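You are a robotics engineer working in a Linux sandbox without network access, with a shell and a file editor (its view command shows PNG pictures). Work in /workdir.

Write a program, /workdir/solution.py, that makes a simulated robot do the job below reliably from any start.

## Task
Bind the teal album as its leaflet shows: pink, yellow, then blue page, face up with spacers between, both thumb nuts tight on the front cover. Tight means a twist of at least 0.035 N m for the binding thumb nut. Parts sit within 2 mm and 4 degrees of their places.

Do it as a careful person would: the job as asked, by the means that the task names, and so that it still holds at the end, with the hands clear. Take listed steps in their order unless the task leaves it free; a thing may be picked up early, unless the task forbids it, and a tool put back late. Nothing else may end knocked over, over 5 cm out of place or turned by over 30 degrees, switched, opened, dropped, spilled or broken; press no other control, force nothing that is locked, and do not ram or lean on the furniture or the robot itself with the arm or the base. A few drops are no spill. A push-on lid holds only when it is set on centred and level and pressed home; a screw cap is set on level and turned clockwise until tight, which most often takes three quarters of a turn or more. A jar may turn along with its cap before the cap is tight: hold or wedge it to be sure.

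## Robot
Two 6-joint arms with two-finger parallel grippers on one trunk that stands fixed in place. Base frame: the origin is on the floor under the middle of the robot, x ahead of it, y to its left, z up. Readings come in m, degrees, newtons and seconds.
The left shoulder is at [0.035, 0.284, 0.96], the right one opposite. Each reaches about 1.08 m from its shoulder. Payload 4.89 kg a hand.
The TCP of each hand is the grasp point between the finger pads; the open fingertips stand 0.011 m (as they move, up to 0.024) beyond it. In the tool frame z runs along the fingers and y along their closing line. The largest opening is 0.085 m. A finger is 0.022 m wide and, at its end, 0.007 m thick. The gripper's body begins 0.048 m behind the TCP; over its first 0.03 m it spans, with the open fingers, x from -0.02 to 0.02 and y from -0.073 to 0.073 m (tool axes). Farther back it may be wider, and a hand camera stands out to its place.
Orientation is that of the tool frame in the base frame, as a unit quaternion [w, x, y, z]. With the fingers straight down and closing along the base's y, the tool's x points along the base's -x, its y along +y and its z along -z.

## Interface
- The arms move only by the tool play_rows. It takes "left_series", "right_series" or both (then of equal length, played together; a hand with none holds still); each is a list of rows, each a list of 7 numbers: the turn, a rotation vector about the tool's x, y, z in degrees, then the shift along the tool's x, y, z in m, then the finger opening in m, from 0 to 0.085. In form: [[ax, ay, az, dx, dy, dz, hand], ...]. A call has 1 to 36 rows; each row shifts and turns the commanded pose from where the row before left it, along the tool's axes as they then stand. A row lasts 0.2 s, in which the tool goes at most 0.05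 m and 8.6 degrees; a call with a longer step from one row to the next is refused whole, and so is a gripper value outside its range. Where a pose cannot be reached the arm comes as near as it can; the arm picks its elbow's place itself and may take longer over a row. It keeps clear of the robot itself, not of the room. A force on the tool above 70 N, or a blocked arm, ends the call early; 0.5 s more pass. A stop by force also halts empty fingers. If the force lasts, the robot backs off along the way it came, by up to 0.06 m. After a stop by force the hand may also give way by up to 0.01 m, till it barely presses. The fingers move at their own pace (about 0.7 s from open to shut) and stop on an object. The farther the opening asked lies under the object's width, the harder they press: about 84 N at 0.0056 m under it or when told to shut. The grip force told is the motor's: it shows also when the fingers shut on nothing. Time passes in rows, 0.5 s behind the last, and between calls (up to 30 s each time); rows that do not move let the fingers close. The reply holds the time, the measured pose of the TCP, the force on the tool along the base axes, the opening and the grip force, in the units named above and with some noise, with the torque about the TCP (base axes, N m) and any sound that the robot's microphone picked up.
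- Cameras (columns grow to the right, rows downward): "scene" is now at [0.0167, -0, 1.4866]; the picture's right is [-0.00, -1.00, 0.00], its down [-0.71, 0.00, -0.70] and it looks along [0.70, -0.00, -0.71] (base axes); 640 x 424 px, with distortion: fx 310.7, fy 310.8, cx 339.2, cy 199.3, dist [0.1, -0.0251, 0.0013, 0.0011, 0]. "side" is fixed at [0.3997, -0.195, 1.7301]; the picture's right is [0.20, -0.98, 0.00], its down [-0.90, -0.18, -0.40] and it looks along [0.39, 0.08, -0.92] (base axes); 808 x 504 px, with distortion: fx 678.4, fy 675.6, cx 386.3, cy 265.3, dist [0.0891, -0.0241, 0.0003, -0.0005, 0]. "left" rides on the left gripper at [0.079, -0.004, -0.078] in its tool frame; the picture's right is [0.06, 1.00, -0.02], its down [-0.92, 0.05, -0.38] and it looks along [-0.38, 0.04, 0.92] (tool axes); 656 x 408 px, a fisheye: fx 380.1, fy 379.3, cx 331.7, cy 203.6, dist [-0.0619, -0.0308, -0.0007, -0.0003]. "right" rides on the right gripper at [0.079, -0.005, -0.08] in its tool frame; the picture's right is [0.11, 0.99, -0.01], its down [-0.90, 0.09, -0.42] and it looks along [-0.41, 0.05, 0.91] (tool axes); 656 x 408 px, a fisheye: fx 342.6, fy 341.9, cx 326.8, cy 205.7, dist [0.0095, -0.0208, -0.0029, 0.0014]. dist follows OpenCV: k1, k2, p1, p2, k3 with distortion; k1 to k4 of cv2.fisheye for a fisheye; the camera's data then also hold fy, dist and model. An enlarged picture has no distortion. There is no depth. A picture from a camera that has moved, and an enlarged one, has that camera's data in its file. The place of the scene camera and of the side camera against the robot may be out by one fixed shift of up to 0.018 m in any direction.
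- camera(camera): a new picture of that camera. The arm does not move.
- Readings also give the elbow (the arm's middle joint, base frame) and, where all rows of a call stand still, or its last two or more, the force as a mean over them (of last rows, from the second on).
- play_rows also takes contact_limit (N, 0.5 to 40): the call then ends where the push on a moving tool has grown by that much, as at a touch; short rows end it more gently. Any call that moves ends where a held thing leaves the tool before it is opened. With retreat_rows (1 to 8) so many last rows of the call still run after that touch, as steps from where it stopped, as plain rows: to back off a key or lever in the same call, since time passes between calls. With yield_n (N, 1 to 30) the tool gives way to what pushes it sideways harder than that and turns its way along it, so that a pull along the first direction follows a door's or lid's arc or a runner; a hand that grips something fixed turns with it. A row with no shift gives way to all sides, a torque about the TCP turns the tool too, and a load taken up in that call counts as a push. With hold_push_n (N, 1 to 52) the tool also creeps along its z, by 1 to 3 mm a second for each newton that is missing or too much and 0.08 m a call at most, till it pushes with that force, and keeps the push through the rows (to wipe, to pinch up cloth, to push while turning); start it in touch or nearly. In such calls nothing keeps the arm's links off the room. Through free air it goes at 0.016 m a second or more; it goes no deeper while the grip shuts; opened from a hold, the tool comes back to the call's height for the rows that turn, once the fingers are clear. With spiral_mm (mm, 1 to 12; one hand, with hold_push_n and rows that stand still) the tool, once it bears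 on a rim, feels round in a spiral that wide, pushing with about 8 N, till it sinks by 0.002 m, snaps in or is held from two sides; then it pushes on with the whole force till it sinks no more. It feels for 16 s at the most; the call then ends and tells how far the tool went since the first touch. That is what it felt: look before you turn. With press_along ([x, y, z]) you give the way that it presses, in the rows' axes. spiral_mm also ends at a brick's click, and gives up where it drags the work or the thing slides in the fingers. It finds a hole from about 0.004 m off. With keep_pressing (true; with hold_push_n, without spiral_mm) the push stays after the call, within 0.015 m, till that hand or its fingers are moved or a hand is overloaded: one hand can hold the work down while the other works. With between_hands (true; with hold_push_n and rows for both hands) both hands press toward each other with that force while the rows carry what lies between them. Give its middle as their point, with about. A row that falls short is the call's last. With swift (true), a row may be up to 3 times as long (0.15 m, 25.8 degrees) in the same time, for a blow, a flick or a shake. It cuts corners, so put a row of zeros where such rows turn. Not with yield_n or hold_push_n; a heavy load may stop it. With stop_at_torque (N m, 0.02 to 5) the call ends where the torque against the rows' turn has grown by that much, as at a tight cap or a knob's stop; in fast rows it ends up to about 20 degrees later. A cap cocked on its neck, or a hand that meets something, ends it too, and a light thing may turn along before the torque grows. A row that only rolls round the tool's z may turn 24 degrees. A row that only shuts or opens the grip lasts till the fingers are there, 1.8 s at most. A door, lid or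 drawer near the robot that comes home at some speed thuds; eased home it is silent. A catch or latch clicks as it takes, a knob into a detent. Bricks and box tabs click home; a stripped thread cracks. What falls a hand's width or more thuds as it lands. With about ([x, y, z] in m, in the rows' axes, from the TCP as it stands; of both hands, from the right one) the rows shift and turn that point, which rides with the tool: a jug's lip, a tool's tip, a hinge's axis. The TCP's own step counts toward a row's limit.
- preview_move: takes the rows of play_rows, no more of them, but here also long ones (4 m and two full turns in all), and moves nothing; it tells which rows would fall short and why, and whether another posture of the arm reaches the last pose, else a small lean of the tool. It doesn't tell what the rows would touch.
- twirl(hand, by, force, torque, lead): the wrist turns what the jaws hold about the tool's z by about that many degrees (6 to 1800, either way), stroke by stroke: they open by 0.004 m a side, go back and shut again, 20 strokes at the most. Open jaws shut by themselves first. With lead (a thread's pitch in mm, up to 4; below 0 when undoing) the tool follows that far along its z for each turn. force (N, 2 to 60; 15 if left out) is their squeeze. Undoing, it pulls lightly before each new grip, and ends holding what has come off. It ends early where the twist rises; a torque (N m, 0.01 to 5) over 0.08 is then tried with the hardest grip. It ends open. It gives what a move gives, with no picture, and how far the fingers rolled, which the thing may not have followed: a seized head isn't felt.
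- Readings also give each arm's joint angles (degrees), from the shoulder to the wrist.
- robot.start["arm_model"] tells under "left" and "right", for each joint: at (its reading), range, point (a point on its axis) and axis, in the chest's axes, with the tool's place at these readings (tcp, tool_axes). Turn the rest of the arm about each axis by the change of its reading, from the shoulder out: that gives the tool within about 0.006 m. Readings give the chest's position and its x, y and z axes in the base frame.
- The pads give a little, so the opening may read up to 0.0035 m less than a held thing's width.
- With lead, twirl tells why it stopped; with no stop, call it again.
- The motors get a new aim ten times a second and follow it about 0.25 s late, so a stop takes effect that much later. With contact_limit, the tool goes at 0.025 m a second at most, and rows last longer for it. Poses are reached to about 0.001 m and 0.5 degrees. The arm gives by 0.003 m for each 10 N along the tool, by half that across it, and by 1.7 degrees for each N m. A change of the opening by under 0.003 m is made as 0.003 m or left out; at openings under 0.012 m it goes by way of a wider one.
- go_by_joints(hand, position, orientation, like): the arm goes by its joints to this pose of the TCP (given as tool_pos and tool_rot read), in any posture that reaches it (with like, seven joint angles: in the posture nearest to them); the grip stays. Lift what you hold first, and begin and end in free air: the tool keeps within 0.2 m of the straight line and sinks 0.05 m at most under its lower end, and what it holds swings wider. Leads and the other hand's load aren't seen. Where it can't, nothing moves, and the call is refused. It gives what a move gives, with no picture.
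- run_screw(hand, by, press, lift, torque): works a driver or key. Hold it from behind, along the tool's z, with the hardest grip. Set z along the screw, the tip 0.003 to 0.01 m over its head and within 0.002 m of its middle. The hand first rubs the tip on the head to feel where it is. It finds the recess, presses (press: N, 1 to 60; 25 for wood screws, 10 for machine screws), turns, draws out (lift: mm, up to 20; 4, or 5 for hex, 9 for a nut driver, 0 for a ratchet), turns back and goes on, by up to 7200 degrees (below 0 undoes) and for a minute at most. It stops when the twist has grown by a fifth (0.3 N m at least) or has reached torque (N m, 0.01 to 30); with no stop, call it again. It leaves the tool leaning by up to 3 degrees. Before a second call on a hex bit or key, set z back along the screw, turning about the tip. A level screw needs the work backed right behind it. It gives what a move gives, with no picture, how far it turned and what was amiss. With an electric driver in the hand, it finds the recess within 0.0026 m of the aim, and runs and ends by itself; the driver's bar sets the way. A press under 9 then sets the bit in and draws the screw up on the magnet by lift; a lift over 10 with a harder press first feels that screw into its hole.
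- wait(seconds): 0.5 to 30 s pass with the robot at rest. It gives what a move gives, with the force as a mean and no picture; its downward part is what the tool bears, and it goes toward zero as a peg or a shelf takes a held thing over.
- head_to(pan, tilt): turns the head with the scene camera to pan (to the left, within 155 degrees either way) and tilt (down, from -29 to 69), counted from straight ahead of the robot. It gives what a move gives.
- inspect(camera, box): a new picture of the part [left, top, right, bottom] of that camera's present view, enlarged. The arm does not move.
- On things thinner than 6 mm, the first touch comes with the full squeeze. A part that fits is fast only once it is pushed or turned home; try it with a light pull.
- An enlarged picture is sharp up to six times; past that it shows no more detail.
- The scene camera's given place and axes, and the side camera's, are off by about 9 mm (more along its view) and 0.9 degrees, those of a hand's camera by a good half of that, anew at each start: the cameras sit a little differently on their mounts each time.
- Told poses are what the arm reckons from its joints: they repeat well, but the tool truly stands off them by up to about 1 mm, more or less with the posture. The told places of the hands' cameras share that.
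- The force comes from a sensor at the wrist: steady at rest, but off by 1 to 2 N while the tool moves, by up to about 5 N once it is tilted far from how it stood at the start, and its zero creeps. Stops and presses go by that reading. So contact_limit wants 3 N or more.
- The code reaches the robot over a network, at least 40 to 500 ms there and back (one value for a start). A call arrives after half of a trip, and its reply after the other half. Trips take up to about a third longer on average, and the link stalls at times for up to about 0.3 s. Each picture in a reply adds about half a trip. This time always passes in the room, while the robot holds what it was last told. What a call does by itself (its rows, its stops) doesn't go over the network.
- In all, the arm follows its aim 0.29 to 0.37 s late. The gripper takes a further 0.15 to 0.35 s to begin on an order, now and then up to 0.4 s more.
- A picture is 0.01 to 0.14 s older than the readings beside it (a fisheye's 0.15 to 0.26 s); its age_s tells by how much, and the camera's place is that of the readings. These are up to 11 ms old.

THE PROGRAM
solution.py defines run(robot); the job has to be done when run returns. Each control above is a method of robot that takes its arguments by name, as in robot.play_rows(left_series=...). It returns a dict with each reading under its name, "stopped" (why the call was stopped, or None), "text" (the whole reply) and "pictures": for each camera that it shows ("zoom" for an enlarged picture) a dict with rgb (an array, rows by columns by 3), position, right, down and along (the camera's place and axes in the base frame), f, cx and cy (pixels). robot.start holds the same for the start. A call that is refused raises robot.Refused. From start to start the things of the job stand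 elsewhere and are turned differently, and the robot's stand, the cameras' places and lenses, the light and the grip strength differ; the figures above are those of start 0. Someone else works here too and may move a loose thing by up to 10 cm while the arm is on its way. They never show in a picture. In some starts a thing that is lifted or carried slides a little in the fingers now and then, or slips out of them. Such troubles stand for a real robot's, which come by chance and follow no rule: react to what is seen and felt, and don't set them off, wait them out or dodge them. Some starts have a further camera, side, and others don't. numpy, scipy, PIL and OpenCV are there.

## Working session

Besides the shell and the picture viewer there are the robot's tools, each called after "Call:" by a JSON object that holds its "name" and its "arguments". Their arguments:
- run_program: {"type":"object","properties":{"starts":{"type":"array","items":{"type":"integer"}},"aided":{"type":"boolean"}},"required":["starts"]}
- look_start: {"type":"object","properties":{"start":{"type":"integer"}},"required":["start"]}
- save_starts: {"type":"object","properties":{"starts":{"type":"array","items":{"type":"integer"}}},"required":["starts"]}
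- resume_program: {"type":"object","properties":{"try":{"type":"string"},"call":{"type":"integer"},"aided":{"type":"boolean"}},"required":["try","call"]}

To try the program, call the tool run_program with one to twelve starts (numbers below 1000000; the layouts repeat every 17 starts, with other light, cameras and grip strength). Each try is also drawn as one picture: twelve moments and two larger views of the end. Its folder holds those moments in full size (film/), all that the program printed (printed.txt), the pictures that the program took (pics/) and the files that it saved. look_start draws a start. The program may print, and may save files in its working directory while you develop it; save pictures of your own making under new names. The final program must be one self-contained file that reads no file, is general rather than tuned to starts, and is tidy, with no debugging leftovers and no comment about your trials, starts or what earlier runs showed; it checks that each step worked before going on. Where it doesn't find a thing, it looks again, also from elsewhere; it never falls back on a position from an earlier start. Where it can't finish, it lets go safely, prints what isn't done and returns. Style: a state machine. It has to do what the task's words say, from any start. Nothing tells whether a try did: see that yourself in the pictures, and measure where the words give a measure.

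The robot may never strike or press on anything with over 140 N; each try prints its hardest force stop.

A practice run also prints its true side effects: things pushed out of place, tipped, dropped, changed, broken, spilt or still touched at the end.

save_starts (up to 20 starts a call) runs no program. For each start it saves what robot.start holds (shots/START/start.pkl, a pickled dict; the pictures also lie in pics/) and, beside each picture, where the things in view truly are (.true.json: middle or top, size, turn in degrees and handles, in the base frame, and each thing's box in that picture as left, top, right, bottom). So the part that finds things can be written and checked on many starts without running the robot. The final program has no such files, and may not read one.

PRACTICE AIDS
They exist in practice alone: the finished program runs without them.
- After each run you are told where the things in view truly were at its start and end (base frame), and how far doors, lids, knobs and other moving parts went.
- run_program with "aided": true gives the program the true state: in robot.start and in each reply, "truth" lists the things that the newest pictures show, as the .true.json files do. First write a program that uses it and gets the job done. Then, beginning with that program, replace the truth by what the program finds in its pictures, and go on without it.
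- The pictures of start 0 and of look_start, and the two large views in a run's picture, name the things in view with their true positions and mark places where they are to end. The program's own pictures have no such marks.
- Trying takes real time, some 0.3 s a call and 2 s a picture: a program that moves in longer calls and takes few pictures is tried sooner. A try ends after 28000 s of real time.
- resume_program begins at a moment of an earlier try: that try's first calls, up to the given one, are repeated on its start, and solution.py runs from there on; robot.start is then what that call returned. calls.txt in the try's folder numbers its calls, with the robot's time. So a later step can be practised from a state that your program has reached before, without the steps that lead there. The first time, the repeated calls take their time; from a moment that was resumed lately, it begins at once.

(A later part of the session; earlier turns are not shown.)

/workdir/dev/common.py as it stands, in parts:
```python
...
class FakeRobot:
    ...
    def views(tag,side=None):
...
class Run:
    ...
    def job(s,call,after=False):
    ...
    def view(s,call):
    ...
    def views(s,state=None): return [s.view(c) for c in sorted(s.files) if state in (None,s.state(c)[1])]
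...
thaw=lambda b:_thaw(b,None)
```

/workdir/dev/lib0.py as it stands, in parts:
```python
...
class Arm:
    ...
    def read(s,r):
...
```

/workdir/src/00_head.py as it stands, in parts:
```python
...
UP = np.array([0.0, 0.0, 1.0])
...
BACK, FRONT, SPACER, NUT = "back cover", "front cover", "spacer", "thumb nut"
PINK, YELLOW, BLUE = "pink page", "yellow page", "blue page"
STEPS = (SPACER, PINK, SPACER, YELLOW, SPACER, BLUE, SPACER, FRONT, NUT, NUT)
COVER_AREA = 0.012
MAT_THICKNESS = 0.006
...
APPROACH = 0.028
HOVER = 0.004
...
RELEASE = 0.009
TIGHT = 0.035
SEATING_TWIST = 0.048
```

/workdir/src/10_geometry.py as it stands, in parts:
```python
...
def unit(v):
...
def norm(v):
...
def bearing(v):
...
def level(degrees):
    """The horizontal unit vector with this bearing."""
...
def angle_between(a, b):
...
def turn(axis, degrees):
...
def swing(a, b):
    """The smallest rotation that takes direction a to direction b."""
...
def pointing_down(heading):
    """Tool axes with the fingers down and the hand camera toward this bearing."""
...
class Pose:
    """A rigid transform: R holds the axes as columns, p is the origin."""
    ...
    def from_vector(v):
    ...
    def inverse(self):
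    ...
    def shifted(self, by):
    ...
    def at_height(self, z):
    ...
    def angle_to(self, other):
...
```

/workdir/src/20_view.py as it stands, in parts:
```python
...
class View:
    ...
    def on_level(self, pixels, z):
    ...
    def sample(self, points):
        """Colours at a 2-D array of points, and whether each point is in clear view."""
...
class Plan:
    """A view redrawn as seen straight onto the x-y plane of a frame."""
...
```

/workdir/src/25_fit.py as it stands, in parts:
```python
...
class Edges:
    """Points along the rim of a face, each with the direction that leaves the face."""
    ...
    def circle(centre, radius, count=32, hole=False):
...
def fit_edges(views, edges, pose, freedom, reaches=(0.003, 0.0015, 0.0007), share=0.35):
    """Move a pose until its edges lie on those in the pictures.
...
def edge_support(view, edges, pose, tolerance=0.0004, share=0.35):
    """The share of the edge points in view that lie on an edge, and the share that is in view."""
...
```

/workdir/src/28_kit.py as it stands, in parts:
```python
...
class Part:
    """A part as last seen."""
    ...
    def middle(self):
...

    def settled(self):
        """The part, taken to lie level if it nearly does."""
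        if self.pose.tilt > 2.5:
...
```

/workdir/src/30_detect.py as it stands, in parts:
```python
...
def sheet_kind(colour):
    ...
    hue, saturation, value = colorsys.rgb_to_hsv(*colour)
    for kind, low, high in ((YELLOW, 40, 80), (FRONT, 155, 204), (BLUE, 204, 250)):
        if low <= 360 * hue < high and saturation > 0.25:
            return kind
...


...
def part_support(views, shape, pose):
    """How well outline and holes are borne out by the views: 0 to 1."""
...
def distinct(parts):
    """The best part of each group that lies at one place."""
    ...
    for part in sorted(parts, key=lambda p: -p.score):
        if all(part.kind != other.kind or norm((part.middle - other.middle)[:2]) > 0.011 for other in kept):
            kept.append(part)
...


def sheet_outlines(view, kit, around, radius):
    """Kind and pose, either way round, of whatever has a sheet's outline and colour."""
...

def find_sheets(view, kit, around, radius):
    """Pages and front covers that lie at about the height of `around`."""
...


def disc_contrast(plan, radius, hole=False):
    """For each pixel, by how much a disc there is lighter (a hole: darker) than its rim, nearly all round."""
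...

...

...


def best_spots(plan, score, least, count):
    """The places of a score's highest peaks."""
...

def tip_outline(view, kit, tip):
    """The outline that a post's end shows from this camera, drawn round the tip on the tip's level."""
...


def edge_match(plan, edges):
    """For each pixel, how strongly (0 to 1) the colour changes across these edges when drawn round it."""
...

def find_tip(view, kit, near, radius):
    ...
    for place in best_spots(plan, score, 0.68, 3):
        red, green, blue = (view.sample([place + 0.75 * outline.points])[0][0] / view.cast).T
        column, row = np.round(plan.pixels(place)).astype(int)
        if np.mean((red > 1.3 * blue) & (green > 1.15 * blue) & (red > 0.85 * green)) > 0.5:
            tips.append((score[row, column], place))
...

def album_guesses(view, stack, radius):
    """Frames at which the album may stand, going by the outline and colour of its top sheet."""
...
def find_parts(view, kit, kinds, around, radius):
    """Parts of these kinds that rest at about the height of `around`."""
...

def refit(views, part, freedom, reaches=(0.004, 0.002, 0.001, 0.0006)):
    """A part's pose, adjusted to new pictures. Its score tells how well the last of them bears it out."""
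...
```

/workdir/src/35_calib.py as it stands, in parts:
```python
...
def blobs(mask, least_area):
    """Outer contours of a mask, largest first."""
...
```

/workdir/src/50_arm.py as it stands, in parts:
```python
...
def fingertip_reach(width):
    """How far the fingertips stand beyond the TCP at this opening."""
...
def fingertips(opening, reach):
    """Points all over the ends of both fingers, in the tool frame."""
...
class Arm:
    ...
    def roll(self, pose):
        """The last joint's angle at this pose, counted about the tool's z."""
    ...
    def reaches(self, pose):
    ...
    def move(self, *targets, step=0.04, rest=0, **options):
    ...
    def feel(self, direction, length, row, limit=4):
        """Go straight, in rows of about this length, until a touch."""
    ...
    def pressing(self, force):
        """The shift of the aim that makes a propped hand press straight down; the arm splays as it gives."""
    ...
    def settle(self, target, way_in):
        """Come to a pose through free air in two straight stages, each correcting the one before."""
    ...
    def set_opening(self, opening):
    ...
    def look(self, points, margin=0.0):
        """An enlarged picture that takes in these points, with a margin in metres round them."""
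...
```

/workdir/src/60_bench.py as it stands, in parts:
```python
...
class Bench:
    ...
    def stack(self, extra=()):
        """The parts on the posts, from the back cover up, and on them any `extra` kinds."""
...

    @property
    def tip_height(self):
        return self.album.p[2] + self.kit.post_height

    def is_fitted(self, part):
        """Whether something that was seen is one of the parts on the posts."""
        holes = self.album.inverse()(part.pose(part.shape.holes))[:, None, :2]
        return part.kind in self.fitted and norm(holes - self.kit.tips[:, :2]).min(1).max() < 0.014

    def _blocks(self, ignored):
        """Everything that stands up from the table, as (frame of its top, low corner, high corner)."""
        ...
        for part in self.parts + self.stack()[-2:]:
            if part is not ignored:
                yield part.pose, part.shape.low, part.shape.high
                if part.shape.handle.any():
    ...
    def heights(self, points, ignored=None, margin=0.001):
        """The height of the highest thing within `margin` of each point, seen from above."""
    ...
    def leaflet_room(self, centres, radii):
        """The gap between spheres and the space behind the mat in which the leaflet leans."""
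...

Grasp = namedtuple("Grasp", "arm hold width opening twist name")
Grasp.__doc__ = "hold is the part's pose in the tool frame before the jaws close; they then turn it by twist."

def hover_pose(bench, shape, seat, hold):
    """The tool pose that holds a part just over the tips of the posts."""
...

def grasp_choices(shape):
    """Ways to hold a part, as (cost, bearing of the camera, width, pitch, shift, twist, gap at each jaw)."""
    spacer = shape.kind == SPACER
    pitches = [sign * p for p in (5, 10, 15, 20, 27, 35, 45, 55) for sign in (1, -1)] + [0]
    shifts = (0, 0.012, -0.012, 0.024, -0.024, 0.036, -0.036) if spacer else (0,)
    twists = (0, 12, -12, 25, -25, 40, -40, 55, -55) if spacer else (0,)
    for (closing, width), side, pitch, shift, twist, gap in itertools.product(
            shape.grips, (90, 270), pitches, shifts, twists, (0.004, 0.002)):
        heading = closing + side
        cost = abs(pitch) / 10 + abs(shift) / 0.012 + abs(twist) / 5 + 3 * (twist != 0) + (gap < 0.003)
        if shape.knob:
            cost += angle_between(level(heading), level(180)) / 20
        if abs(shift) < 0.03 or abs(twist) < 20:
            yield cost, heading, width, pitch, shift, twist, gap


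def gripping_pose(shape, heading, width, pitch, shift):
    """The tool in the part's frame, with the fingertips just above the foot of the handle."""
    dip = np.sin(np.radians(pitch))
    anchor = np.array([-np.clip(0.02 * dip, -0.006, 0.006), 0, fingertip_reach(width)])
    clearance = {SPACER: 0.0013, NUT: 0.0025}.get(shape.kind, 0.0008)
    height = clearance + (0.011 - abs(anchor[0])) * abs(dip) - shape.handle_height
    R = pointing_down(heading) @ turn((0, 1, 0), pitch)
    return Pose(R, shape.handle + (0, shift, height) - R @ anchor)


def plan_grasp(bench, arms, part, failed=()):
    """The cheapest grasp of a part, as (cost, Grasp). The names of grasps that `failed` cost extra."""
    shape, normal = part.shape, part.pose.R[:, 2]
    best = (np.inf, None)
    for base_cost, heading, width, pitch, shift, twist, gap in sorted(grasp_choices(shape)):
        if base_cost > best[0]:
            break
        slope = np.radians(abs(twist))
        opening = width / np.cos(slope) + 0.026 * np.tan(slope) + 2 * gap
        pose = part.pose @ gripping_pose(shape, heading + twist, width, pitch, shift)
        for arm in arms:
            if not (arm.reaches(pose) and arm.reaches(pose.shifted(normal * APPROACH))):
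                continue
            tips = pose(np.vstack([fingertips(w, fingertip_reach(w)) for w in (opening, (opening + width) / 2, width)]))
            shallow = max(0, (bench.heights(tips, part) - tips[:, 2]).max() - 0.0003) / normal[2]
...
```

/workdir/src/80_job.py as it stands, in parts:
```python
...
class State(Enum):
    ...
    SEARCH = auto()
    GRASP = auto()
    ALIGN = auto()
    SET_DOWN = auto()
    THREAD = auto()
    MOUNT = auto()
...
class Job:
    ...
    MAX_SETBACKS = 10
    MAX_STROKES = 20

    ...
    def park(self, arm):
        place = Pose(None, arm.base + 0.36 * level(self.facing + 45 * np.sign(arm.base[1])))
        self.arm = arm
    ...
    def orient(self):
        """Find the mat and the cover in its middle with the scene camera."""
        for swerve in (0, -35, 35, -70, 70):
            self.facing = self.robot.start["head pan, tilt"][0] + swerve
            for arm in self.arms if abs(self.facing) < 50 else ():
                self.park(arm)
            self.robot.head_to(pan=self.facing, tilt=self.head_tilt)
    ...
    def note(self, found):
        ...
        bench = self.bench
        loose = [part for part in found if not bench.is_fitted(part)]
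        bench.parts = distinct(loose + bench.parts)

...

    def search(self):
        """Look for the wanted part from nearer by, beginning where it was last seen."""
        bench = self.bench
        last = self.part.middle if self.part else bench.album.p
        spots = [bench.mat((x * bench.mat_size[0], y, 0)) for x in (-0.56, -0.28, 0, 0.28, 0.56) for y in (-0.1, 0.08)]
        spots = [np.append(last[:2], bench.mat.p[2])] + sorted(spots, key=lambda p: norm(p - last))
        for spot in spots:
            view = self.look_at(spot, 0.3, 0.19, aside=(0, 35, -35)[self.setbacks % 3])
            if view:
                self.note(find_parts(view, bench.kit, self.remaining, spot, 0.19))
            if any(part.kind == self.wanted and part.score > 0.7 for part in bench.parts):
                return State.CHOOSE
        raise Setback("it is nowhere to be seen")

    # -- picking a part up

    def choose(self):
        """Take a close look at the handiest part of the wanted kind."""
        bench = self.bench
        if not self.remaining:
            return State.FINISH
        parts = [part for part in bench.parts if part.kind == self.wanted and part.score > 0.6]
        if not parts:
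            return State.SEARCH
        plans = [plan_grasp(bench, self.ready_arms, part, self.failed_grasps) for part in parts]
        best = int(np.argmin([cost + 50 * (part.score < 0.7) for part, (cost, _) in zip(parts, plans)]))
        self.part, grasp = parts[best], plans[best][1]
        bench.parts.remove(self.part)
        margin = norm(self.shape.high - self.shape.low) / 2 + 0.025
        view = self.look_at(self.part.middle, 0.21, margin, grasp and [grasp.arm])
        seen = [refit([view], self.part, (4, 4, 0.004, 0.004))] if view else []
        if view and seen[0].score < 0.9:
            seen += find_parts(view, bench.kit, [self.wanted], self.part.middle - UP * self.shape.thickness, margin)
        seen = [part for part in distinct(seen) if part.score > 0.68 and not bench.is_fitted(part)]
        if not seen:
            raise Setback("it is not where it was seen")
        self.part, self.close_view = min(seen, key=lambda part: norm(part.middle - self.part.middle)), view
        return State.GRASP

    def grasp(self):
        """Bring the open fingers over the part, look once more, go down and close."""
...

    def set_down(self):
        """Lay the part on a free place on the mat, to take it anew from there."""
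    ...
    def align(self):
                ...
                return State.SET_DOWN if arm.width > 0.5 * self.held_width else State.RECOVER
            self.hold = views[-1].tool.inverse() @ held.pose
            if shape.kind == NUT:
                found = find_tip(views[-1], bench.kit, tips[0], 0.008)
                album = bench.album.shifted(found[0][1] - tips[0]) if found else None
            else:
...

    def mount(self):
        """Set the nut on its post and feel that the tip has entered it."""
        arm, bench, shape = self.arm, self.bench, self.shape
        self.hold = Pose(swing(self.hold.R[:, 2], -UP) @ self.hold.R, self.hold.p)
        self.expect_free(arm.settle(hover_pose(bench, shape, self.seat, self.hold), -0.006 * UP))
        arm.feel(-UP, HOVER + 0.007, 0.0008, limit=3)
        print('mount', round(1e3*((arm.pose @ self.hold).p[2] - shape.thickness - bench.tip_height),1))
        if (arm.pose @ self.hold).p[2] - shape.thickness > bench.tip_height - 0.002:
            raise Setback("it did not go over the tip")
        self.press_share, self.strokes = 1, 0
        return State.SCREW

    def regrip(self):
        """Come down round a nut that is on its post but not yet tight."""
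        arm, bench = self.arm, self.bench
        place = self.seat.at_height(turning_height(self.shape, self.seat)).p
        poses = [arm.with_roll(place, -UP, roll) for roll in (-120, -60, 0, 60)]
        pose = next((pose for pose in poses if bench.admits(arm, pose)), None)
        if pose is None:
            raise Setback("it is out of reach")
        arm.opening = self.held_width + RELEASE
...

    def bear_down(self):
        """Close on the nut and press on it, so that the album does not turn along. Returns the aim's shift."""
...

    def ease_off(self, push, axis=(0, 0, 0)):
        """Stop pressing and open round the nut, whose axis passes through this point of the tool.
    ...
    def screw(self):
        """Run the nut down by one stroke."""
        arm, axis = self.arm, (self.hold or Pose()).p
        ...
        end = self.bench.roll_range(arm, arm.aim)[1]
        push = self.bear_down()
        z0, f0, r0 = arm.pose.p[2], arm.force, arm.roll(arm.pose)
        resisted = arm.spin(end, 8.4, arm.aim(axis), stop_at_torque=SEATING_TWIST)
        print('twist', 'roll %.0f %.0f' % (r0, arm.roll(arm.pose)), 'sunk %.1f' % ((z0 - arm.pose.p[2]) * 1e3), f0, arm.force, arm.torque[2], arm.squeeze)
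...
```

```bash
cd /workdir && python3 - <<'E'
def edit(p,*pairs):
    s=open(p).read()
    for a,b in pairs:
        if isinstance(a,tuple):
            i=s.index(a[0]); j=s.index(a[1],i) if a[1] else len(s); s=s[:i]+b+s[j:]
        else:
            assert s.count(a)==1,(p,a,s.count(a)); s=s.replace(a,b)
    open(p,'w').write(s)
import inspect
open('dev/ed.py','w').write('''def edit(p,*pairs):
    p='/workdir/src/'+p; s=open(p).read()
    for a,b in pairs:
        if isinstance(a,tuple):
            i=s.index(a[0]); j=s.index(a[1],i) if a[1] else len(s); s=s[:i]+b+s[j:]
        else:
            assert s.count(a)==1,(p,a,s.count(a)); s=s.replace(a,b)
    open(p,'w').write(s)
''')
edit('src/60_bench.py',
(('Grasp = namedtuple','def hover_pose'),'''# hold is the part's pose in the tool frame; depth is how far the fingertips go down the handle.
Grasp = namedtuple("Grasp", "arm hold width opening depth name")


'''),
(('def grasp_choices',None),'''def grasp_choices(shape):
    """Ways to hold a part, as (cost, bearing of the camera, width, pitch, shift, gap at each jaw)."""
    pitches = [sign * p for p in (5, 10, 15, 20, 27, 35, 45, 55) for sign in (1, -1)] + [0]
    shifts = (0, 0.012, -0.012, 0.024, -0.024, 0.036, -0.036) if shape.kind == SPACER else (0,)
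    for (closing, width), side, pitch, shift, gap in itertools.product(
            shape.grips, (90, 270), pitches, shifts, (0.004, 0.002)):
        heading = closing + side
        cost = abs(pitch) / 10 + abs(shift) / 0.012 + (gap < 0.003)
        if shape.knob:
            cost += angle_between(level(heading), level(180)) / 20
        yield cost, heading, width, pitch, shift, gap


def gripping_pose(shape, heading, width, pitch, shift, depth):
    """The tool in the part's frame, with the lowest edge of the fingertips this far down the handle."""
    dip = np.sin(np.radians(pitch))
    anchor = np.array([-np.clip(0.02 * dip, -0.006, 0.006), 0, fingertip_reach(width)])
    R = pointing_down(heading) @ turn((0, 1, 0), pitch)
    return Pose(R, shape.handle + (0, shift, (0.011 - abs(anchor[0])) * abs(dip) - depth) - R @ anchor)


def plan_grasp(bench, arms, part, failed=()):
    """The cheapest grasp of a part, as (cost, Grasp). The names of grasps that `failed` cost extra."""
    shape, normal = part.shape, part.pose.R[:, 2]
    depth = shape.handle_height - {SPACER: 0.0013, NUT: 0.0025}.get(shape.kind, 0.0008)
    best = (NO_WAY, None)
    for base_cost, heading, width, pitch, shift, gap in sorted(grasp_choices(shape)):
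        if base_cost > best[0] or part.toppled:
            break
        pose = part.pose @ gripping_pose(shape, heading, width, pitch, shift, depth)
        for arm in arms:
            if not (arm.reaches(pose) and arm.reaches(pose.shifted(normal * APPROACH))):
                continue
            tips = pose(np.vstack([fingertips(w, fingertip_reach(w)) for w in width + gap * np.arange(3)]))
            shallow = max(0, bench.overlap(tips, part) - 0.0003) / normal[2]
            raised = pose.shifted(normal * shallow)
            if depth - shallow < LEAST_DEPTH + 0.001 or bench.table_room(*arm.body(raised)) < 0.003:
                continue
            grasp = Grasp(arm, raised.inverse() @ part.pose, width, width + 2 * gap, depth - shallow,
                          (arm.side, heading, shift))
            cost = (base_cost + (shallow / 0.0015) ** 2 + abs(arm.roll(raised)) / 150 + 3 * failed.count(grasp.name)
                    + 2 * norm(pose.p - arm.base) + 400 * max(0, 0.005 - bench.leaflet_room(*arm.body(raised))))
            if cost < best[0] and plan_seat(bench, arm, shape, grasp.hold) is None:
                cost += 5
            if cost < best[0]:
                best = (cost, grasp)
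    return best


def nudge_choices(part):
    """Ways to shove a spacer, as (cost, point on its top edge, direction of the push, its moves on the way)."""
    shares = np.linspace(0, 1, 9)
    for side in (1, -1):
        push = level(bearing(-side * part.pose.R[:, 0]))
        for length in (0.007, 0.012, 0.017):
            moves = [Pose(None, push * length * share) for share in shares]
            yield length / 0.02, part.pose((side * part.shape.high[0], 0, 0)), push, moves
        for end, angle in itertools.product((1, -1), (20, 40, 60, 80)):
            point, pivot = part.pose([(side * part.shape.high[0], end * 0.03, 0), (0, -end * 0.035, 0)])
            turns = [turn(np.cross(point - pivot, push) * UP, angle * share) for share in shares]
            yield 1 + angle / 40, point, push, [Pose(R, pivot - R @ pivot) for R in turns]


def nudge_strokes(bench, arms, part, point, push, moves):
    """Ways of the shut fingers that make these moves, the deepest first, as (depth, arm, tool poses).
    The fingers lean over the spacer, so that their lowest edge wedges into the gap beside it."""
    tips = fingertips(0, fingertip_reach(0))
    for depth, aside, lean, sense in itertools.product(
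            (0.0055, 0.004, 0.0025, 0.001, 0), (0, 30, -30, 60, -60, 90, -90), (25, 35, 45, 55), (1, -1)):
        R = pointing_down(bearing(-sense * push) + aside) @ turn((0, 1, 0), sense * lean)
        along, across, _ = np.abs(level(aside))
        edge = point - push * (0.001 + 0.008 * across + depth * np.tan(np.radians(lean)) * along) - depth * UP
        poses = [Pose(R, move(edge) - R @ (-sense * 0.011, 0, fingertip_reach(0))) for move in moves]
        for arm in arms:
            if (all(bench.admits(arm, pose) for pose in [poses[0].shifted(UP * APPROACH), *poses[::4]])
                    and bench.overlap(np.vstack([pose(tips) for pose in poses]), part, margin=0) < 0.0003):
                yield depth, arm, poses


def plan_nudge(bench, arms, part):
    """The cheapest shove after which a spacer can be grasped, as (arm, tool poses, the spacer then), or None."""
    underside = part.pose(part.shape.outline.points - UP * part.shape.thickness)
    best = (NO_WAY, None)
    for cost, point, push, moves in sorted(nudge_choices(part), key=lambda choice: choice[0]):
        moved = Part(part.shape, moves[-1] @ part.pose)
        climb = bench.overlap(np.vstack([move(underside) for move in moves]), part, 0) - bench.overlap(underside, part, 0)
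        cost += (climb / 0.0015) ** 2 + 500 * max(0, bench.off_mat(moved.middle) - max(0.022, bench.off_mat(part.middle)))
        if cost < best[0]:
            cost += plan_grasp(bench, arms, Part(part.shape, moves[-3] @ part.pose))[0]
        if cost < best[0]:
            depth, arm, poses = next(nudge_strokes(bench, arms, part, point, push, moves), (-np.inf, None, None))
            cost += (0.0055 - depth) / 0.0015
            if cost < best[0]:
                best = (cost, (arm, poses, moved))
    return best[1]


def plan_stand_up(bench, arms, nut):
    """How to tip a toppled nut onto its face, as (arm, tool pose that takes it, tool pose that lets it go), or None."""
    centre = nut.pose(-UP * nut.shape.thickness / 2)
    jaws = fingertips(2 * nut.shape.high[0] + RELEASE, fingertip_reach(0))
    for arm, sense, way in itertools.product(arms, (1, -1), (1, -1)):
        anchor = np.array([-sense * 0.005, 0, fingertip_reach(0) - 0.003])
        axes = [pointing_down(bearing(way * nut.pose.R[:, 2])) @ turn((0, 1, 0), sense * pitch) for pitch in (-12, 52)]
        take, leave = (Pose(R, centre - R @ anchor) for R in axes)
        if all(bench.admits(arm, pose) and bench.overlap(pose(jaws), nut) < 0.002 for pose in (take, leave)):
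            return arm, take, leave
    return None
'''),
('''        holes = self.album.inverse()(part.pose(part.shape.holes))[:, None, :2]
        return part.kind in self.fitted and norm(holes - self.kit.tips[:, :2]).min(1).max() < 0.014
''','''        holes = self.album.inverse()(part.pose(part.shape.holes))[:, None, :2]
        return (part.kind in self.fitted and norm(holes - self.kit.tips[:, :2]).min(1).max() < 0.01
                and (part.kind == NUT or part.pose.p[2] < self.stack()[-1].pose.p[2] + 0.004))
'''),
('''    @property
    def leaflet_normal''','''    def overlap(self, points, ignored=None, margin=0.001):
        """How deep the deepest of these points lies in something."""
        return (self.heights(points, ignored, margin) - points[:, 2]).max()

    def off_mat(self, point):
        return norm(np.maximum(np.abs(self.mat.inverse()(point)[:2]) - self.mat_size / 2, 0))

    @property
    def leaflet_normal'''))
edit('src/00_head.py',("TIGHT = 0.035\n","LEAST_DEPTH = 0.003\nNO_WAY = 100\nTIGHT = 0.035\n"),
("COVER_AREA","HUES = {YELLOW: (40, 80), FRONT: (155, 204), BLUE: (204, 250), PINK: (280, 358)}\nCOVER_AREA"))
edit('src/28_kit.py',('''    def settled(self):
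''','''    @property
    def toppled(self):
        return self.pose.tilt > 75

    def settled(self):
'''))
edit('src/30_detect.py',
("    for kind, low, high in ((YELLOW, 40, 80), (FRONT, 155, 204), (BLUE, 204, 250)):\n","    for kind, (low, high) in HUES.items():\n"),
(("def find_sheets(","def disc_contrast"),'''def leaning_outlines(view, shape):
    """Kind and pose, at any height and lean, of whatever is a four-cornered patch of this sheet's colour."""
    colours = cv2.medianBlur((view.rgb / view.cast).astype(np.float32), 5)
    hue, saturation, _ = cv2.split(cv2.cvtColor(colours, cv2.COLOR_RGB2HSV))
    corners = shape.corners[[1, 3, 7, 5]]
    low, high = HUES[shape.kind]
    for least in (0.12, 0.25, 0.4, 0.55):
        patches = ndimage.binary_fill_holes((low <= hue) & (hue < high) & (saturation > least))
        for contour in blobs(ndimage.binary_opening(patches, iterations=4), 3000):
            hull = cv2.convexHull(contour)
            quad = cv2.approxPolyDP(hull, 0.03 * cv2.arcLength(hull, True), True)[:, 0]
            for first in range(4) if len(quad) == 4 else ():
                seen = (np.roll(quad, first, 0) - view.centre) / view.focal
                _, spins, shifts, errors = cv2.solvePnPGeneric(corners, seen, np.eye(3), None, flags=cv2.SOLVEPNP_IPPE)
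                for spin, shift, error in zip(spins, shifts, errors):
                    pose = view.pose @ Pose.from_vector(np.append(spin, shift))
                    if error < 0.015 and pose.tilt < 70:
                        yield shape.kind, fit_edges([view], shape.outline, pose, (10, 3, 0.01, 0.015), (0.005, 0.003, 0.001))


def confirmed_sheets(view, kit, outlines):
    """Those of the outlines that have the holes of a page, or the holes and the plate of the front cover."""
    parts = []
    for kind, pose in outlines:
        part = Part(kit[kind], pose, part_support([view], kit[kind], pose))
        if part.score > 0.55 and (kind != FRONT or edge_support(view, part.shape.knob, pose)[0] > 0.4):
            parts.append(part)
    return distinct(parts)


def find_sheets(view, kit, around, radius):
    """Pages and front covers that lie at about the height of `around`."""
    return confirmed_sheets(view, kit, sheet_outlines(view, kit, around, radius))


'''),
(("def tip_outline(","def edge_match"),'''def silhouette(view, points, centre):
    """The outline that a convex body shows from this camera, drawn round `centre` on that level."""
    flat = view.pose.p + (points - view.pose.p) * (centre - view.pose.p)[2] / (points - view.pose.p)[:, 2:] - centre
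    hull = flat[ConvexHull(flat[:, :2]).vertices]
    loop = np.vstack([hull, hull[:1]])
    length = np.append(0, np.cumsum(norm(np.diff(loop, axis=0))))
    points = np.column_stack([np.interp(np.linspace(0, length[-1], 56, endpoint=False), length, c) for c in loop.T])
    return Edges(points, unit(np.cross(np.roll(points, -1, 0) - np.roll(points, 1, 0), UP)))


def tip_outline(view, kit, tip):
    """The outline of a post's end, drawn round the tip."""
    rings = [Edges.circle(tip - depth * kit.mm * UP, radius * kit.mm).points
             for depth, radius in ((0, 1.52), (1.5, 2.52), (8.5, 2.52))]
    outline = silhouette(view, np.vstack(rings), tip)
    free = outline.normals @ level(bearing(view.pose.p - tip)) < 0.3
    return Edges(outline.points[free], outline.normals[free])


def is_brass(colours):
    red, green, blue = np.moveaxis(colours, -1, 0)
    return (red > 1.3 * blue) & (green > 1.15 * blue) & (red > 0.85 * green)


'''),
('''        red, green, blue = (view.sample([place + 0.75 * outline.points])[0][0] / view.cast).T
''',''),
('''np.mean((red > 1.3 * blue) & (green > 1.15 * blue) & (red > 0.85 * green)) > 0.5''','''is_brass(view.sample([place + 0.75 * outline.points])[0] / view.cast).mean() > 0.5'''),
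('''def album_guesses(''','''def fit_toppled_nut(view, shape, near):
    """The nut on its side, with its centre at the height of `near`, whose outline fits best there."""
    rim = shape.outline.points
    body = np.vstack([rim + UP * shape.thickness / 2, rim - UP * shape.thickness / 2])
    plan = Plan(view, Pose(None, near), 0.02, 0.0004)
    parts = []
    for heading in range(0, 180, 5):
        R = turn(UP, heading) @ turn((0, 1, 0), 90)
        score = edge_match(plan, silhouette(view, Pose(R, near)(body), near))
        for centre in best_spots(plan, score, 0, 1):
            parts.append(Part(shape, Pose(R, centre + R[:, 2] * shape.thickness / 2), score.max() ** 0.5))
    return max(parts, key=lambda part: part.score)


def find_toppled_nuts(view, kit, around, radius):
    """Brass patches of a nut's size that have the outline of one on its side."""
    shape = kit[NUT]
    plan = Plan(view, Pose(None, around + UP * shape.high[0]), radius, 0.001)
    colours = plan.rgb / view.cast
    golden = is_brass(colours) * (colours[..., 1] - colours[..., 2]) / (colours[..., 1] + 10)
    score = cv2.GaussianBlur(golden, (0, 0), 3) - cv2.medianBlur((255 * golden).astype(np.uint8), 31) / 255
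    nuts = [fit_toppled_nut(view, shape, place) for place in best_spots(plan, score, 0.25, 4)]
    return distinct(nut for nut in nuts if nut.score > 0.7)


def album_guesses('''),
('''def refit(''','''def find_fallen(view, kit, kind, around, radius, rises=(0,)):
    """Parts of one kind, also if they lean on something or lie on their side, this far above `around`."""
    places = [around + UP * rise for rise in rises]
    parts = [part for place in places for part in find_parts(view, kit, [kind], place, radius)]
    if kit[kind].knob:
        parts += confirmed_sheets(view, kit, leaning_outlines(view, kit[kind]))
    if kind == NUT:
        parts += [nut for place in places for nut in find_toppled_nuts(view, kit, place, radius)
                  if all(angle_between(nut.middle - view.pose.p, part.middle - view.pose.p) > 3 for part in parts)]
    return distinct(part for part in parts if -0.015 < part.middle[2] - around[2] < 0.07)


def refit('''))
E
cd dev; cat > t.py <<'E'
from common import *
r=Run('021_start33')
for c in [c for c in sorted(r.files) if 271<=c<=330][:14]:
    v=r.view(c); b=v.job.bench; t=time.time()
    print(c,[(p.middle.round(4),round(p.pose.tilt),round(p.pose.yaw),round(p.score,2)) for p in confirmed_sheets(v,b.kit,leaning_outlines(v,b.kit[FRONT]))],round(time.time()-t,1))
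import collections; n=collections.Counter()
for d in sorted(glob.glob('/workdir/runs/021_*')):
    r=Run(d.split('/')[-1])
    for v in r.views('CHOOSE'):
        k=v.job.wanted;b=v.job.bench
        if b.kit[k].knob:
            P=confirmed_sheets(v,b.kit,leaning_outlines(v,b.kit[k])); n[k,len(P)]+=1
            if len(P)!=1 or P[0].pose.tilt>4: print(r.name,v.call,k,[(round(p.pose.tilt),round(p.score,2)) for p in P])
print(n)
r=Run('021_start21')
for c in [c for c in sorted(r.files) if 390<=c<=446]:
    v=r.view(c); b=v.job.bench; t=time.time()
    P=find_fallen(v,b.kit,NUT,v.on_level(v.size/2,b.mat.p[2]),0.19,(0,0.042))
    if P: print(c,[(p.pose(-UP*0.0053).round(4).tolist(),round(bearing(p.pose.R[:,2])) if p.toppled else 'up',round(float(p.score),2)) for p in P],round(time.time()-t,1))
E
python3 t.py
```

```text
273 [(array([0.6497, 0.0509, 0.7799]), 25, -124, 0.88)] 0.1
275 [] 0.5
278 [(array([0.6492, 0.0515, 0.7808]), 25, -124, 0.97)] 0.4
281 [] 0.1
283 [(array([0.6487, 0.0509, 0.7804]), 26, -124, 0.97)] 0.1
285 [] 0.1
287 [] 0.1
290 [] 0.1
292 [] 0.1
295 [] 0.1
297 [] 0.1
300 [] 0.4
302 [] 0.4
305 [(array([0.6491, 0.0514, 0.781 ]), 26, -124, 0.98)] 0.4
Counter({('front cover', 1): 14, ('blue page', 1): 12, ('pink page', 1): 11, ('yellow page', 1): 11})
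392 [([0.6946, 0.0214, 0.7865], 135, 0.73), ([0.8252, 0.1317, 0.7865], 130, 0.72)] 7.8
394 [([0.6687, 0.1617, 0.7843], 'up', 0.92)] 8.0
399 [([0.6677, 0.1603, 0.7852], 'up', 1.0), ([0.8167, 0.2753, 0.7445], 40, 0.84), ([0.7986, 0.2655, 0.7865], 40, 0.82)] 7.9
401 [([0.8766, 0.1741, 0.7865], 135, 0.78), ([0.8602, 0.1541, 0.7445], 50, 0.75), ([0.8984, 0.1437, 0.7445], 45, 0.72), ([0.8894, 0.1825, 0.7445], 135, 0.72)] 7.9
403 [([0.4529, 0.1462, 0.7445], 80, 0.84), ([0.6006, 0.1203, 0.7865], 45, 0.71)] 7.8
409 [([0.6684, 0.159, 0.7843], 'up', 0.9), ([0.4529, 0.1471, 0.7445], 80, 0.72)] 7.8
412 [([1.1615, 0.0241, 0.784], 'up', 0.9), ([1.1861, -0.0123, 0.7865], 75, 0.75)] 7.8
415 [([0.4521, 0.1464, 0.7445], 80, 0.83), ([0.4286, 0.1723, 0.7865], 65, 0.76)] 4.0
428 [([0.6677, 0.1603, 0.7857], 'up', 1.0), ([0.8019, 0.2689, 0.7865], 40, 0.86), ([0.8255, 0.2852, 0.7445], 40, 0.84)] 7.9
430 [([0.861, 0.1572, 0.7445], 135, 0.76), ([0.8995, 0.1911, 0.7445], 45, 0.7)] 7.7
432 [([0.4527, 0.1466, 0.7445], 80, 0.85)] 7.7
438 [([0.6685, 0.159, 0.7843], 'up', 0.92), ([0.4527, 0.1466, 0.7445], 80, 0.84), ([0.4626, 0.1684, 0.7865], 0, 0.76)] 7.6
441 [([1.1837, 0.0042, 0.7841], 'up', 1.0)] 7.6
444 [([0.4523, 0.146, 0.7445], 80, 0.82), ([0.4235, 0.1676, 0.7865], 70, 0.77)] 3.9
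```

```bash
cd /workdir/dev && python3 - <<'E'
from ed import edit
edit('30_detect.py',
(("    plan = Plan(view, Pose(None, near), 0.02, 0.0004)","def find_toppled_nuts"),'''    plan = Plan(view, Pose(None, near), 0.02, 0.0005)
    turns = [turn(UP, heading) @ turn((0, 1, 0), 90) for heading in range(0, 180, 6)]
    outlines = [silhouette(view, Pose(R, near)(body), near) for R in turns]
    scores = [edge_match(plan, outline) for outline in outlines]
    best = int(np.argmax([score.max() for score in scores]))
    centre, outline = next(best_spots(plan, scores[best], 0, 1)), outlines[best]
    support = edge_support(view, outline, Pose(None, centre), 0.001, share=0.6)[0]
    brass = is_brass(view.sample([centre + 0.7 * outline.points])[0] / view.cast).mean()
    return Part(shape, Pose(turns[best], centre) @ Pose(None, UP * shape.thickness / 2), np.sqrt(support * brass))


'''),
("best_spots(plan, score, 0.25, 4)]","best_spots(plan, score, 0.25, 3)]"))
edit('60_bench.py',
('''    def _blocks(self, ignored):''','''    def is_loose(self, part):
        """Whether something that was seen is a loose part, rather than a fitted one or a leaflet's picture."""
        place = part.middle[None]
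        return (not self.is_fitted(part) and self.leaflet_room(place, 0) > -0.01 and self.off_mat(part.middle) < 0.2
                and (part.kind != NUT or 0 < -self.overlap(place, part, 0) < 0.02))

    def _blocks(self, ignored):'''),
('''            if part is not ignored:
''','''            if not part.is_same(ignored):
'''))
edit('28_kit.py',('''    def settled(self):
''','''    def is_same(self, other):
        return other is not None and self.kind == other.kind and norm((self.middle - other.middle)[:2]) < 0.011

    def settled(self):
'''))
edit('30_detect.py',("if all(part.kind != other.kind or norm((part.middle - other.middle)[:2]) > 0.011 for other in kept):","if not any(map(part.is_same, kept)):"))
edit('80_job.py',
("    GRASP = auto()\n","    GRASP = auto()\n    NUDGE = auto()\n    STAND_UP = auto()\n"),
("arm.base + 0.36 *","arm.base + 0.5 *"),
('''        for swerve in (0, -35, 35, -70, 70):
            self.facing = self.robot.start["head pan, tilt"][0] + swerve
            for arm in self.arms if abs(self.facing) < 50 else ():
''','''        for swerve in (0, -20, 20, -45, 45):
            self.facing = float(np.clip(self.robot.start["head pan, tilt"][0] + swerve, -55, 55))
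            for arm in self.arms:
'''),
("if not bench.is_fitted(part)]\n        bench.parts","if bench.is_loose(part)]\n        bench.parts"),
(("    def search(self):","    def set_down(self):"),'''    def search(self):
        """Look for the wanted part from nearer by, beginning where it was last seen."""
        bench = self.bench
        last = self.part.middle if self.part else bench.album.p
        spots = [bench.mat((x * bench.mat_size[0], y, 0)) for x in (-0.56, -0.28, 0, 0.28, 0.56) for y in (-0.1, 0.08)]
        spots = [np.append(last[:2], bench.mat.p[2])] + sorted(spots, key=lambda p: norm(p - last))
        for spot in spots:
            view = self.look_at(spot, 0.3, 0.19, aside=(0, 35, -35)[self.setbacks % 3])
            if view:
                rises = (0, 0.015, 0.03, 0.043) if norm(spot - bench.album.p) < 0.22 else (0,)
                self.note(find_fallen(view, bench.kit, self.wanted, spot, 0.19, rises))
            if any(part.kind == self.wanted and part.score > 0.7 for part in bench.parts):
                return State.CHOOSE
        self.setbacks += 2
        raise Setback("it is nowhere to be seen")

    # -- picking a part up

    def choose(self):
        """Take a close look at the handiest part of the wanted kind."""
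        bench, shape = self.bench, self.shape
        if not self.remaining:
            return State.FINISH
        parts = [part for part in bench.parts if part.kind == shape.kind and part.score > 0.6]
        if not parts:
            return State.SEARCH
        plans = [plan_grasp(bench, self.ready_arms, part, self.failed_grasps) for part in parts]
        best = int(np.argmin([cost + 50 * (part.score < 0.7) for part, (cost, _) in zip(parts, plans)]))
        self.part, grasp = parts[best], plans[best][1]
        bench.parts.remove(self.part)
        place, margin = self.part.middle, norm(shape.high - shape.low) / 2 + 0.025
        view = self.look_at(place, 0.21, margin, grasp and [grasp.arm], slant=4 if self.part.toppled else 14)
        seen = [refit([view], self.part, (4, 4, 0.004, 0.004))] if view and not self.part.toppled else []
        if view and not any(part.score > 0.9 for part in seen):
            seen += find_fallen(view, bench.kit, shape.kind, place - UP * shape.thickness, margin)
        seen = [part for part in distinct(seen) if part.score > 0.68 and bench.is_loose(part)]
        if not seen:
            raise Setback("it is not where it was seen")
        self.part, self.close_view = min(seen, key=lambda part: norm(part.middle - place)).settled(), view
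        self.note([self.part])
        return State.STAND_UP if self.part.toppled else State.GRASP

    def lower_to(self, target, normal=UP):
        """Feel down to a pose from just above it. Returns by how much the fingers stayed short of it."""
        arm = self.arm
        self.expect_free(arm.settle(target.shifted(normal * 0.013), -0.008 * normal))
        arm.feel(-normal, (arm.pose.p - target.p) @ normal, 0.0012)
        return (arm.pose.p - target.p) @ normal

    def close_on(self, width):
        """Shut the fingers and check that they hold something this wide."""
        arm, opening = self.arm, self.arm.opening
        arm.set_opening(0)
        if not -0.004 < arm.width - width < 0.002:
            arm.set_opening(opening)
            raise Setback("the fingers did not close on it")
        self.held_width = arm.width

    def grasp(self):
        """Bring the open fingers over the part, look once more, go down and close."""
        bench, shape, part = self.bench, self.shape, self.part
        _, grasp = plan_grasp(bench, [self.arm], part, self.failed_grasps)
        if shape.kind == SPACER and (grasp is None or len(self.failed_grasps) > 2):
            return State.NUDGE
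        if grasp is None:
            raise Setback("there is no way to grasp it")
        arm = self.arm
        arm.opening = grasp.opening
        self.travel((part.pose @ grasp.hold.inverse()).shifted(part.pose.R[:, 2] * APPROACH))
        view = arm.look(part.pose(shape.corners), 0.008)
        seen = refit([self.close_view, view], part, (0.1, 0.1, 0.003, 0.003) if shape.kind == NUT else (4, 3, 0.003, 0.003))
        if seen.score < 0.55:
            raise Setback("it is no longer between the fingers")
        self.part = seen.settled()
        self.failed_grasps.append(grasp.name)
        normal = self.part.pose.R[:, 2]
        if grasp.depth - self.lower_to(self.part.pose @ grasp.hold.inverse(), normal) < LEAST_DEPTH:
            raise Setback("a finger landed on something")
        self.close_on(grasp.width)
        self.failed_grasps.pop()
        bench.forget(part)
        self.hold = arm.pose.inverse() @ self.part.pose
        self.back_off(APPROACH)
        return State.ALIGN

    def nudge(self):
        """With shut fingers, shove a spacer that the jaws cannot get round to where they can."""
        self.setbacks, self.failed_grasps = self.setbacks + 1, []
        plan = plan_nudge(self.bench, self.ready_arms, self.part)
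        if plan is None:
            raise Setback("there is no way to get at it")
        arm, poses, moved = plan
        print('nudge', arm.side, 'lean', round(180 - poses[0].tilt), 'turn', round(moved.pose.angle_to(self.part.pose)), 'way', ((poses[-1].p - poses[0].p) * 1e3).round())
        self.use(arm)
        arm.opening = 0
        self.travel(poses[0].shifted(UP * APPROACH))
        self.lower_to(poses[0])
        way = [pose.shifted(arm.aim.p - poses[0].p) for pose in poses]
        arm.move(*way, step=0.003, rest=2, contact_limit=12)
        self.bench.forget(self.part)
        self.note([moved])
        self.back_off(APPROACH)
        return State.CHOOSE

    def stand_up(self):
        """Take a nut that lies on its side and tip it onto its face."""
        bench, shape = self.bench, self.shape
        self.setbacks += 1
        ground = bench.heights(self.part.pose([-UP * shape.thickness / 2]), self.part, 0)[0]
        plan = plan_stand_up(bench, [self.arm] + self.ready_arms, Part(shape, self.part.pose.at_height(ground + shape.high[0])))
        if plan is None:
            raise Setback("there is no way to get at it")
        arm, take, leave = plan
        self.use(arm)
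        arm.opening = 2 * shape.high[0] + RELEASE
        self.travel(take.shifted(UP * APPROACH))
        self.lower_to(take)
        self.close_on(2 * shape.high[0])
        self.expect_free(arm.move(take.shifted(UP * 0.02), leave.shifted(UP * 0.02), step=0.01))
        self.lower_to(leave.shifted(UP * 0.001))
        self.let_go()
        self.back_off(APPROACH)
        return State.CHOOSE

'''),
('''            self.hold = views[-1].tool.inverse() @ held.pose
''','''            self.hold = views[-1].tool.inverse() @ held.pose
            if shape.kind == NUT and plan_seat(bench, arm, shape, self.hold) is None:
                return State.SET_DOWN
'''),
(("    def mount(self):","    def regrip"),'''    def mount(self):
        """Feel the height of the tip with the nut's underside, then work the nut over it."""
        arm, shape = self.arm, self.shape
        self.hold = Pose(swing(self.hold.R[:, 2], -UP) @ self.hold.R, self.hold.p)
        hover = hover_pose(self.bench, shape, self.seat, self.hold)
        self.expect_free(arm.move(hover @ Pose(None, (0, 0.005, 0)), step=0.012, rest=2))
        if not arm.feel(-UP, HOVER + 0.005, 0.0008, limit=3):
            raise Setback("the post was not felt")
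        tip = (arm.pose @ self.hold).p[2] - shape.thickness
        self.back_off(HOVER)
        self.expect_free(arm.settle(hover, -0.006 * UP))
        self.work_past(tip, arm.force[2])
        arm.feel(-UP, 0.006, 0.0008)
        print('mount', round(1e3*((arm.pose @ self.hold).p[2] - shape.thickness - tip),1), 'tip', round(1e3*(tip - self.bench.tip_height),1))
        if (arm.pose @ self.hold).p[2] - shape.thickness > tip - 0.002:
            raise Setback("it did not go over the tip")
        self.press_share, self.strokes = 1, 0
        return State.SCREW

'''),
(("    def bear_down(self):","    def ease_off"),'''    def bear_down(self, share):
        """Close on the nut and press on it with a share of the grip's force, so that the album does not
        turn along. Returns the shift of the aim."""
        arm = self.arm
        self.hold = None
        if arm.opening:
            self.close_on(2 * self.shape.high[0])
        push = arm.pressing(self.press_share * min(12, share * arm.squeeze))
        self.expect_free(arm.move(arm.aim.shifted(push), rest=2))
        return push

'''),
('''        push = self.bear_down()
        z0''','''        push = self.bear_down(0.28)
        z0'''),
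('''        push = self.bear_down()
        while''','''        push = self.bear_down(0.2)
        while'''),
("arm.spin(end, 8.4, arm.aim(axis)","arm.spin(end, 8.4 if self.strokes < 7 else 3, arm.aim(axis)"),
('"""Run the nut down by one stroke."""','"""Run the nut down by one stroke, more slowly as it nears the cover."""'),
("MAX_STROKES = 20","MAX_STROKES = 26"),
)
E
cat > t.py <<'E'
from common import *
r=Run('021_start21')
for c in [c for c in sorted(r.files) if 390<=c<=475]:
    v=r.view(c); b=v.job.bench; t=time.time()
    P=find_fallen(v,b.kit,NUT,v.on_level(v.size/2,b.mat.p[2]),0.19,(0,))
    if P: print(c,[(p.pose(-UP*0.0053).round(4).tolist(),round(bearing(p.pose.R[:,2])) if p.toppled else 'up',round(float(p.score),2),bool(b.is_loose(p)), bool(plan_stand_up(b,v.job.arms,p))) for p in P],round(time.time()-t,1))
for d in sorted(glob.glob('/workdir/runs/021_*')):
    r=Run(d.split('/')[-1]); s=[s for s in r.states if s[1]=='CHOOSE']
    if not s: continue
    j=thaw(s[0][2]); b=j.bench
    for p in b.parts:
        if not b.is_loose(p): print('not loose',p.kind,p.middle)
        t=time.time(); c,g=plan_grasp(b,j.ready_arms,p.settled())
        if c>9:
            n=None if g else plan_nudge(b,j.ready_arms,p.settled())
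            print(r.name,p.kind,p.middle.round(3),round(p.score,2),round(c,1),n and (n[0].side,'lean',round(180-n[1][0].tilt),'turn',round(n[2].pose.angle_to(p.pose)),((n[1][-1].p-n[1][0].p)*1e3).round(),'depth %.1f'%(1e3*(p.pose.p[2]-n[1][0](fingertips(0,.0238))[:,2].min())),'then %.1f'%plan_grasp(b,j.ready_arms,n[2])[0]),round(time.time()-t,1))
E
python3 t.py
```

```text
394 [([0.6933, 0.1912, 0.7445], 90, 0.83, True, False)] 1.6
399 [([0.8168, 0.2752, 0.7445], 42, 0.81, False, False)] 1.6
401 [([0.8986, 0.1435, 0.7445], 42, 0.86, False, False), ([0.9163, 0.1276, 0.7445], 42, 0.79, False, False)] 1.6
403 [([0.4528, 0.1461, 0.7445], 78, 0.73, True, True)] 1.6
409 [([0.4531, 0.1473, 0.7445], 78, 0.87, True, True)] 1.6
415 [([0.4524, 0.1463, 0.7445], 78, 0.86, True, True)] 1.2
428 [([0.8257, 0.2852, 0.7445], 42, 0.81, False, False)] 1.6
432 [([0.4529, 0.1466, 0.7445], 78, 0.88, True, True)] 1.6
438 [([0.4527, 0.1467, 0.7445], 78, 0.85, True, True), ([0.6966, 0.1348, 0.7445], 6, 0.83, False, False)] 1.6
444 [([0.4525, 0.146, 0.7445], 78, 0.79, True, True)] 1.1
451 [([0.6938, 0.1898, 0.7445], 96, 0.87, True, False)] 1.6
461 [([0.4532, 0.1467, 0.7445], 78, 0.92, True, True)] 1.7
467 [([0.6978, 0.1436, 0.7445], 126, 0.8, False, False)] 1.7
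473 [([0.453, 0.1458, 0.7445], 78, 0.71, True, True)] 1.1
021_start18 spacer [ 0.992 -0.079  0.751] 0.82 16.7 None 0.2
021_start20 spacer [ 1.051 -0.135  0.746] 0.94 100 ('right', 'lean', 45, 'turn', 80, array([-86.,   3.,   0.]), 'depth 5.5', 'then 5.0') 1.9
not loose spacer [0.7777 0.2302 0.7504]
021_start20 spacer [0.778 0.23  0.75 ] 0.55 27.7 None 0.5
021_start22 spacer [ 1.072 -0.174  0.753] 1.0 100 ('right', 'lean', 55, 'turn', 60, array([-20., -64.,   0.]), 'depth 4.9', 'then 10.8') 2.1
not loose spacer [ 1.0053 -0.0299  0.7552]
021_start22 spacer [ 1.005 -0.03   0.755] 0.57 100 None 5.5
not loose spacer [ 0.9983 -0.0135  0.7504]
021_start22 spacer [ 0.998 -0.014  0.75 ] 0.54 100 None 6.1
not loose spacer [ 0.9847 -0.0051  0.7559]
021_start22 spacer [ 0.985 -0.005  0.756] 0.54 100 None 6.5
not loose spacer [ 1.0269 -0.0645  0.7646]
021_start22 spacer [ 1.027 -0.065  0.765] 0.52 100 ('right', 'lean', 55, 'turn', 80, array([-84.,  -9.,   0.]), 'depth 1.9', 'then 10.7') 2.9
021_start22 spacer [ 1.115 -0.205  0.753] 0.51 100 ('right', 'lean', 55, 'turn', 60, array([-19., -64.,   0.]), 'depth -0.2', 'then 11.8') 2.0
not loose spacer [0.9519 0.0358 0.7577]
021_start22 spacer [0.952 0.036 0.758] 0.51 34.9 None 0.4
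not loose spacer [0.9885 0.0493 0.7459]
021_start24 spacer [0.988 0.049 0.746] 0.5 16.9 None 0.2
not loose spacer [ 0.6293 -0.1768  0.7477]
021_start25 spacer [ 0.629 -0.177  0.748] 0.54 51.1 None 0.7
not loose spacer [ 0.6311 -0.1504  0.7479]
021_start25 spacer [ 0.631 -0.15   0.748] 0.51 100 None 22.4
not loose spacer [ 0.6074 -0.3838  0.7528]
021_start25 spacer [ 0.607 -0.384  0.753] 0.51 27.3 None 0.9
not loose spacer [0.8128 0.2353 0.7435]
021_start27 spacer [0.813 0.235 0.743] 0.61 29.7 None 0.6
021_start28 spacer [ 1.013 -0.112  0.753] 0.75 15.3 None 0.1
021_start32 spacer [ 0.933 -0.209  0.759] 0.96 100 ('right', 'lean', 25, 'turn', 60, array([-65.,  -6.,   0.]), 'depth 4.9', 'then 100.0') 3.3
not loose spacer [ 0.879  -0.0852  0.7598]
021_start32 spacer [ 0.879 -0.085  0.76 ] 0.53 29.0 None 0.7
not loose spacer [ 0.8246 -0.0401  0.7601]
021_start32 spacer [ 0.825 -0.04   0.76 ] 0.51 29.5 None 0.8
021_start33 front cover [ 0.807 -0.224  0.759] 1.0 10.7 None 0.1
```

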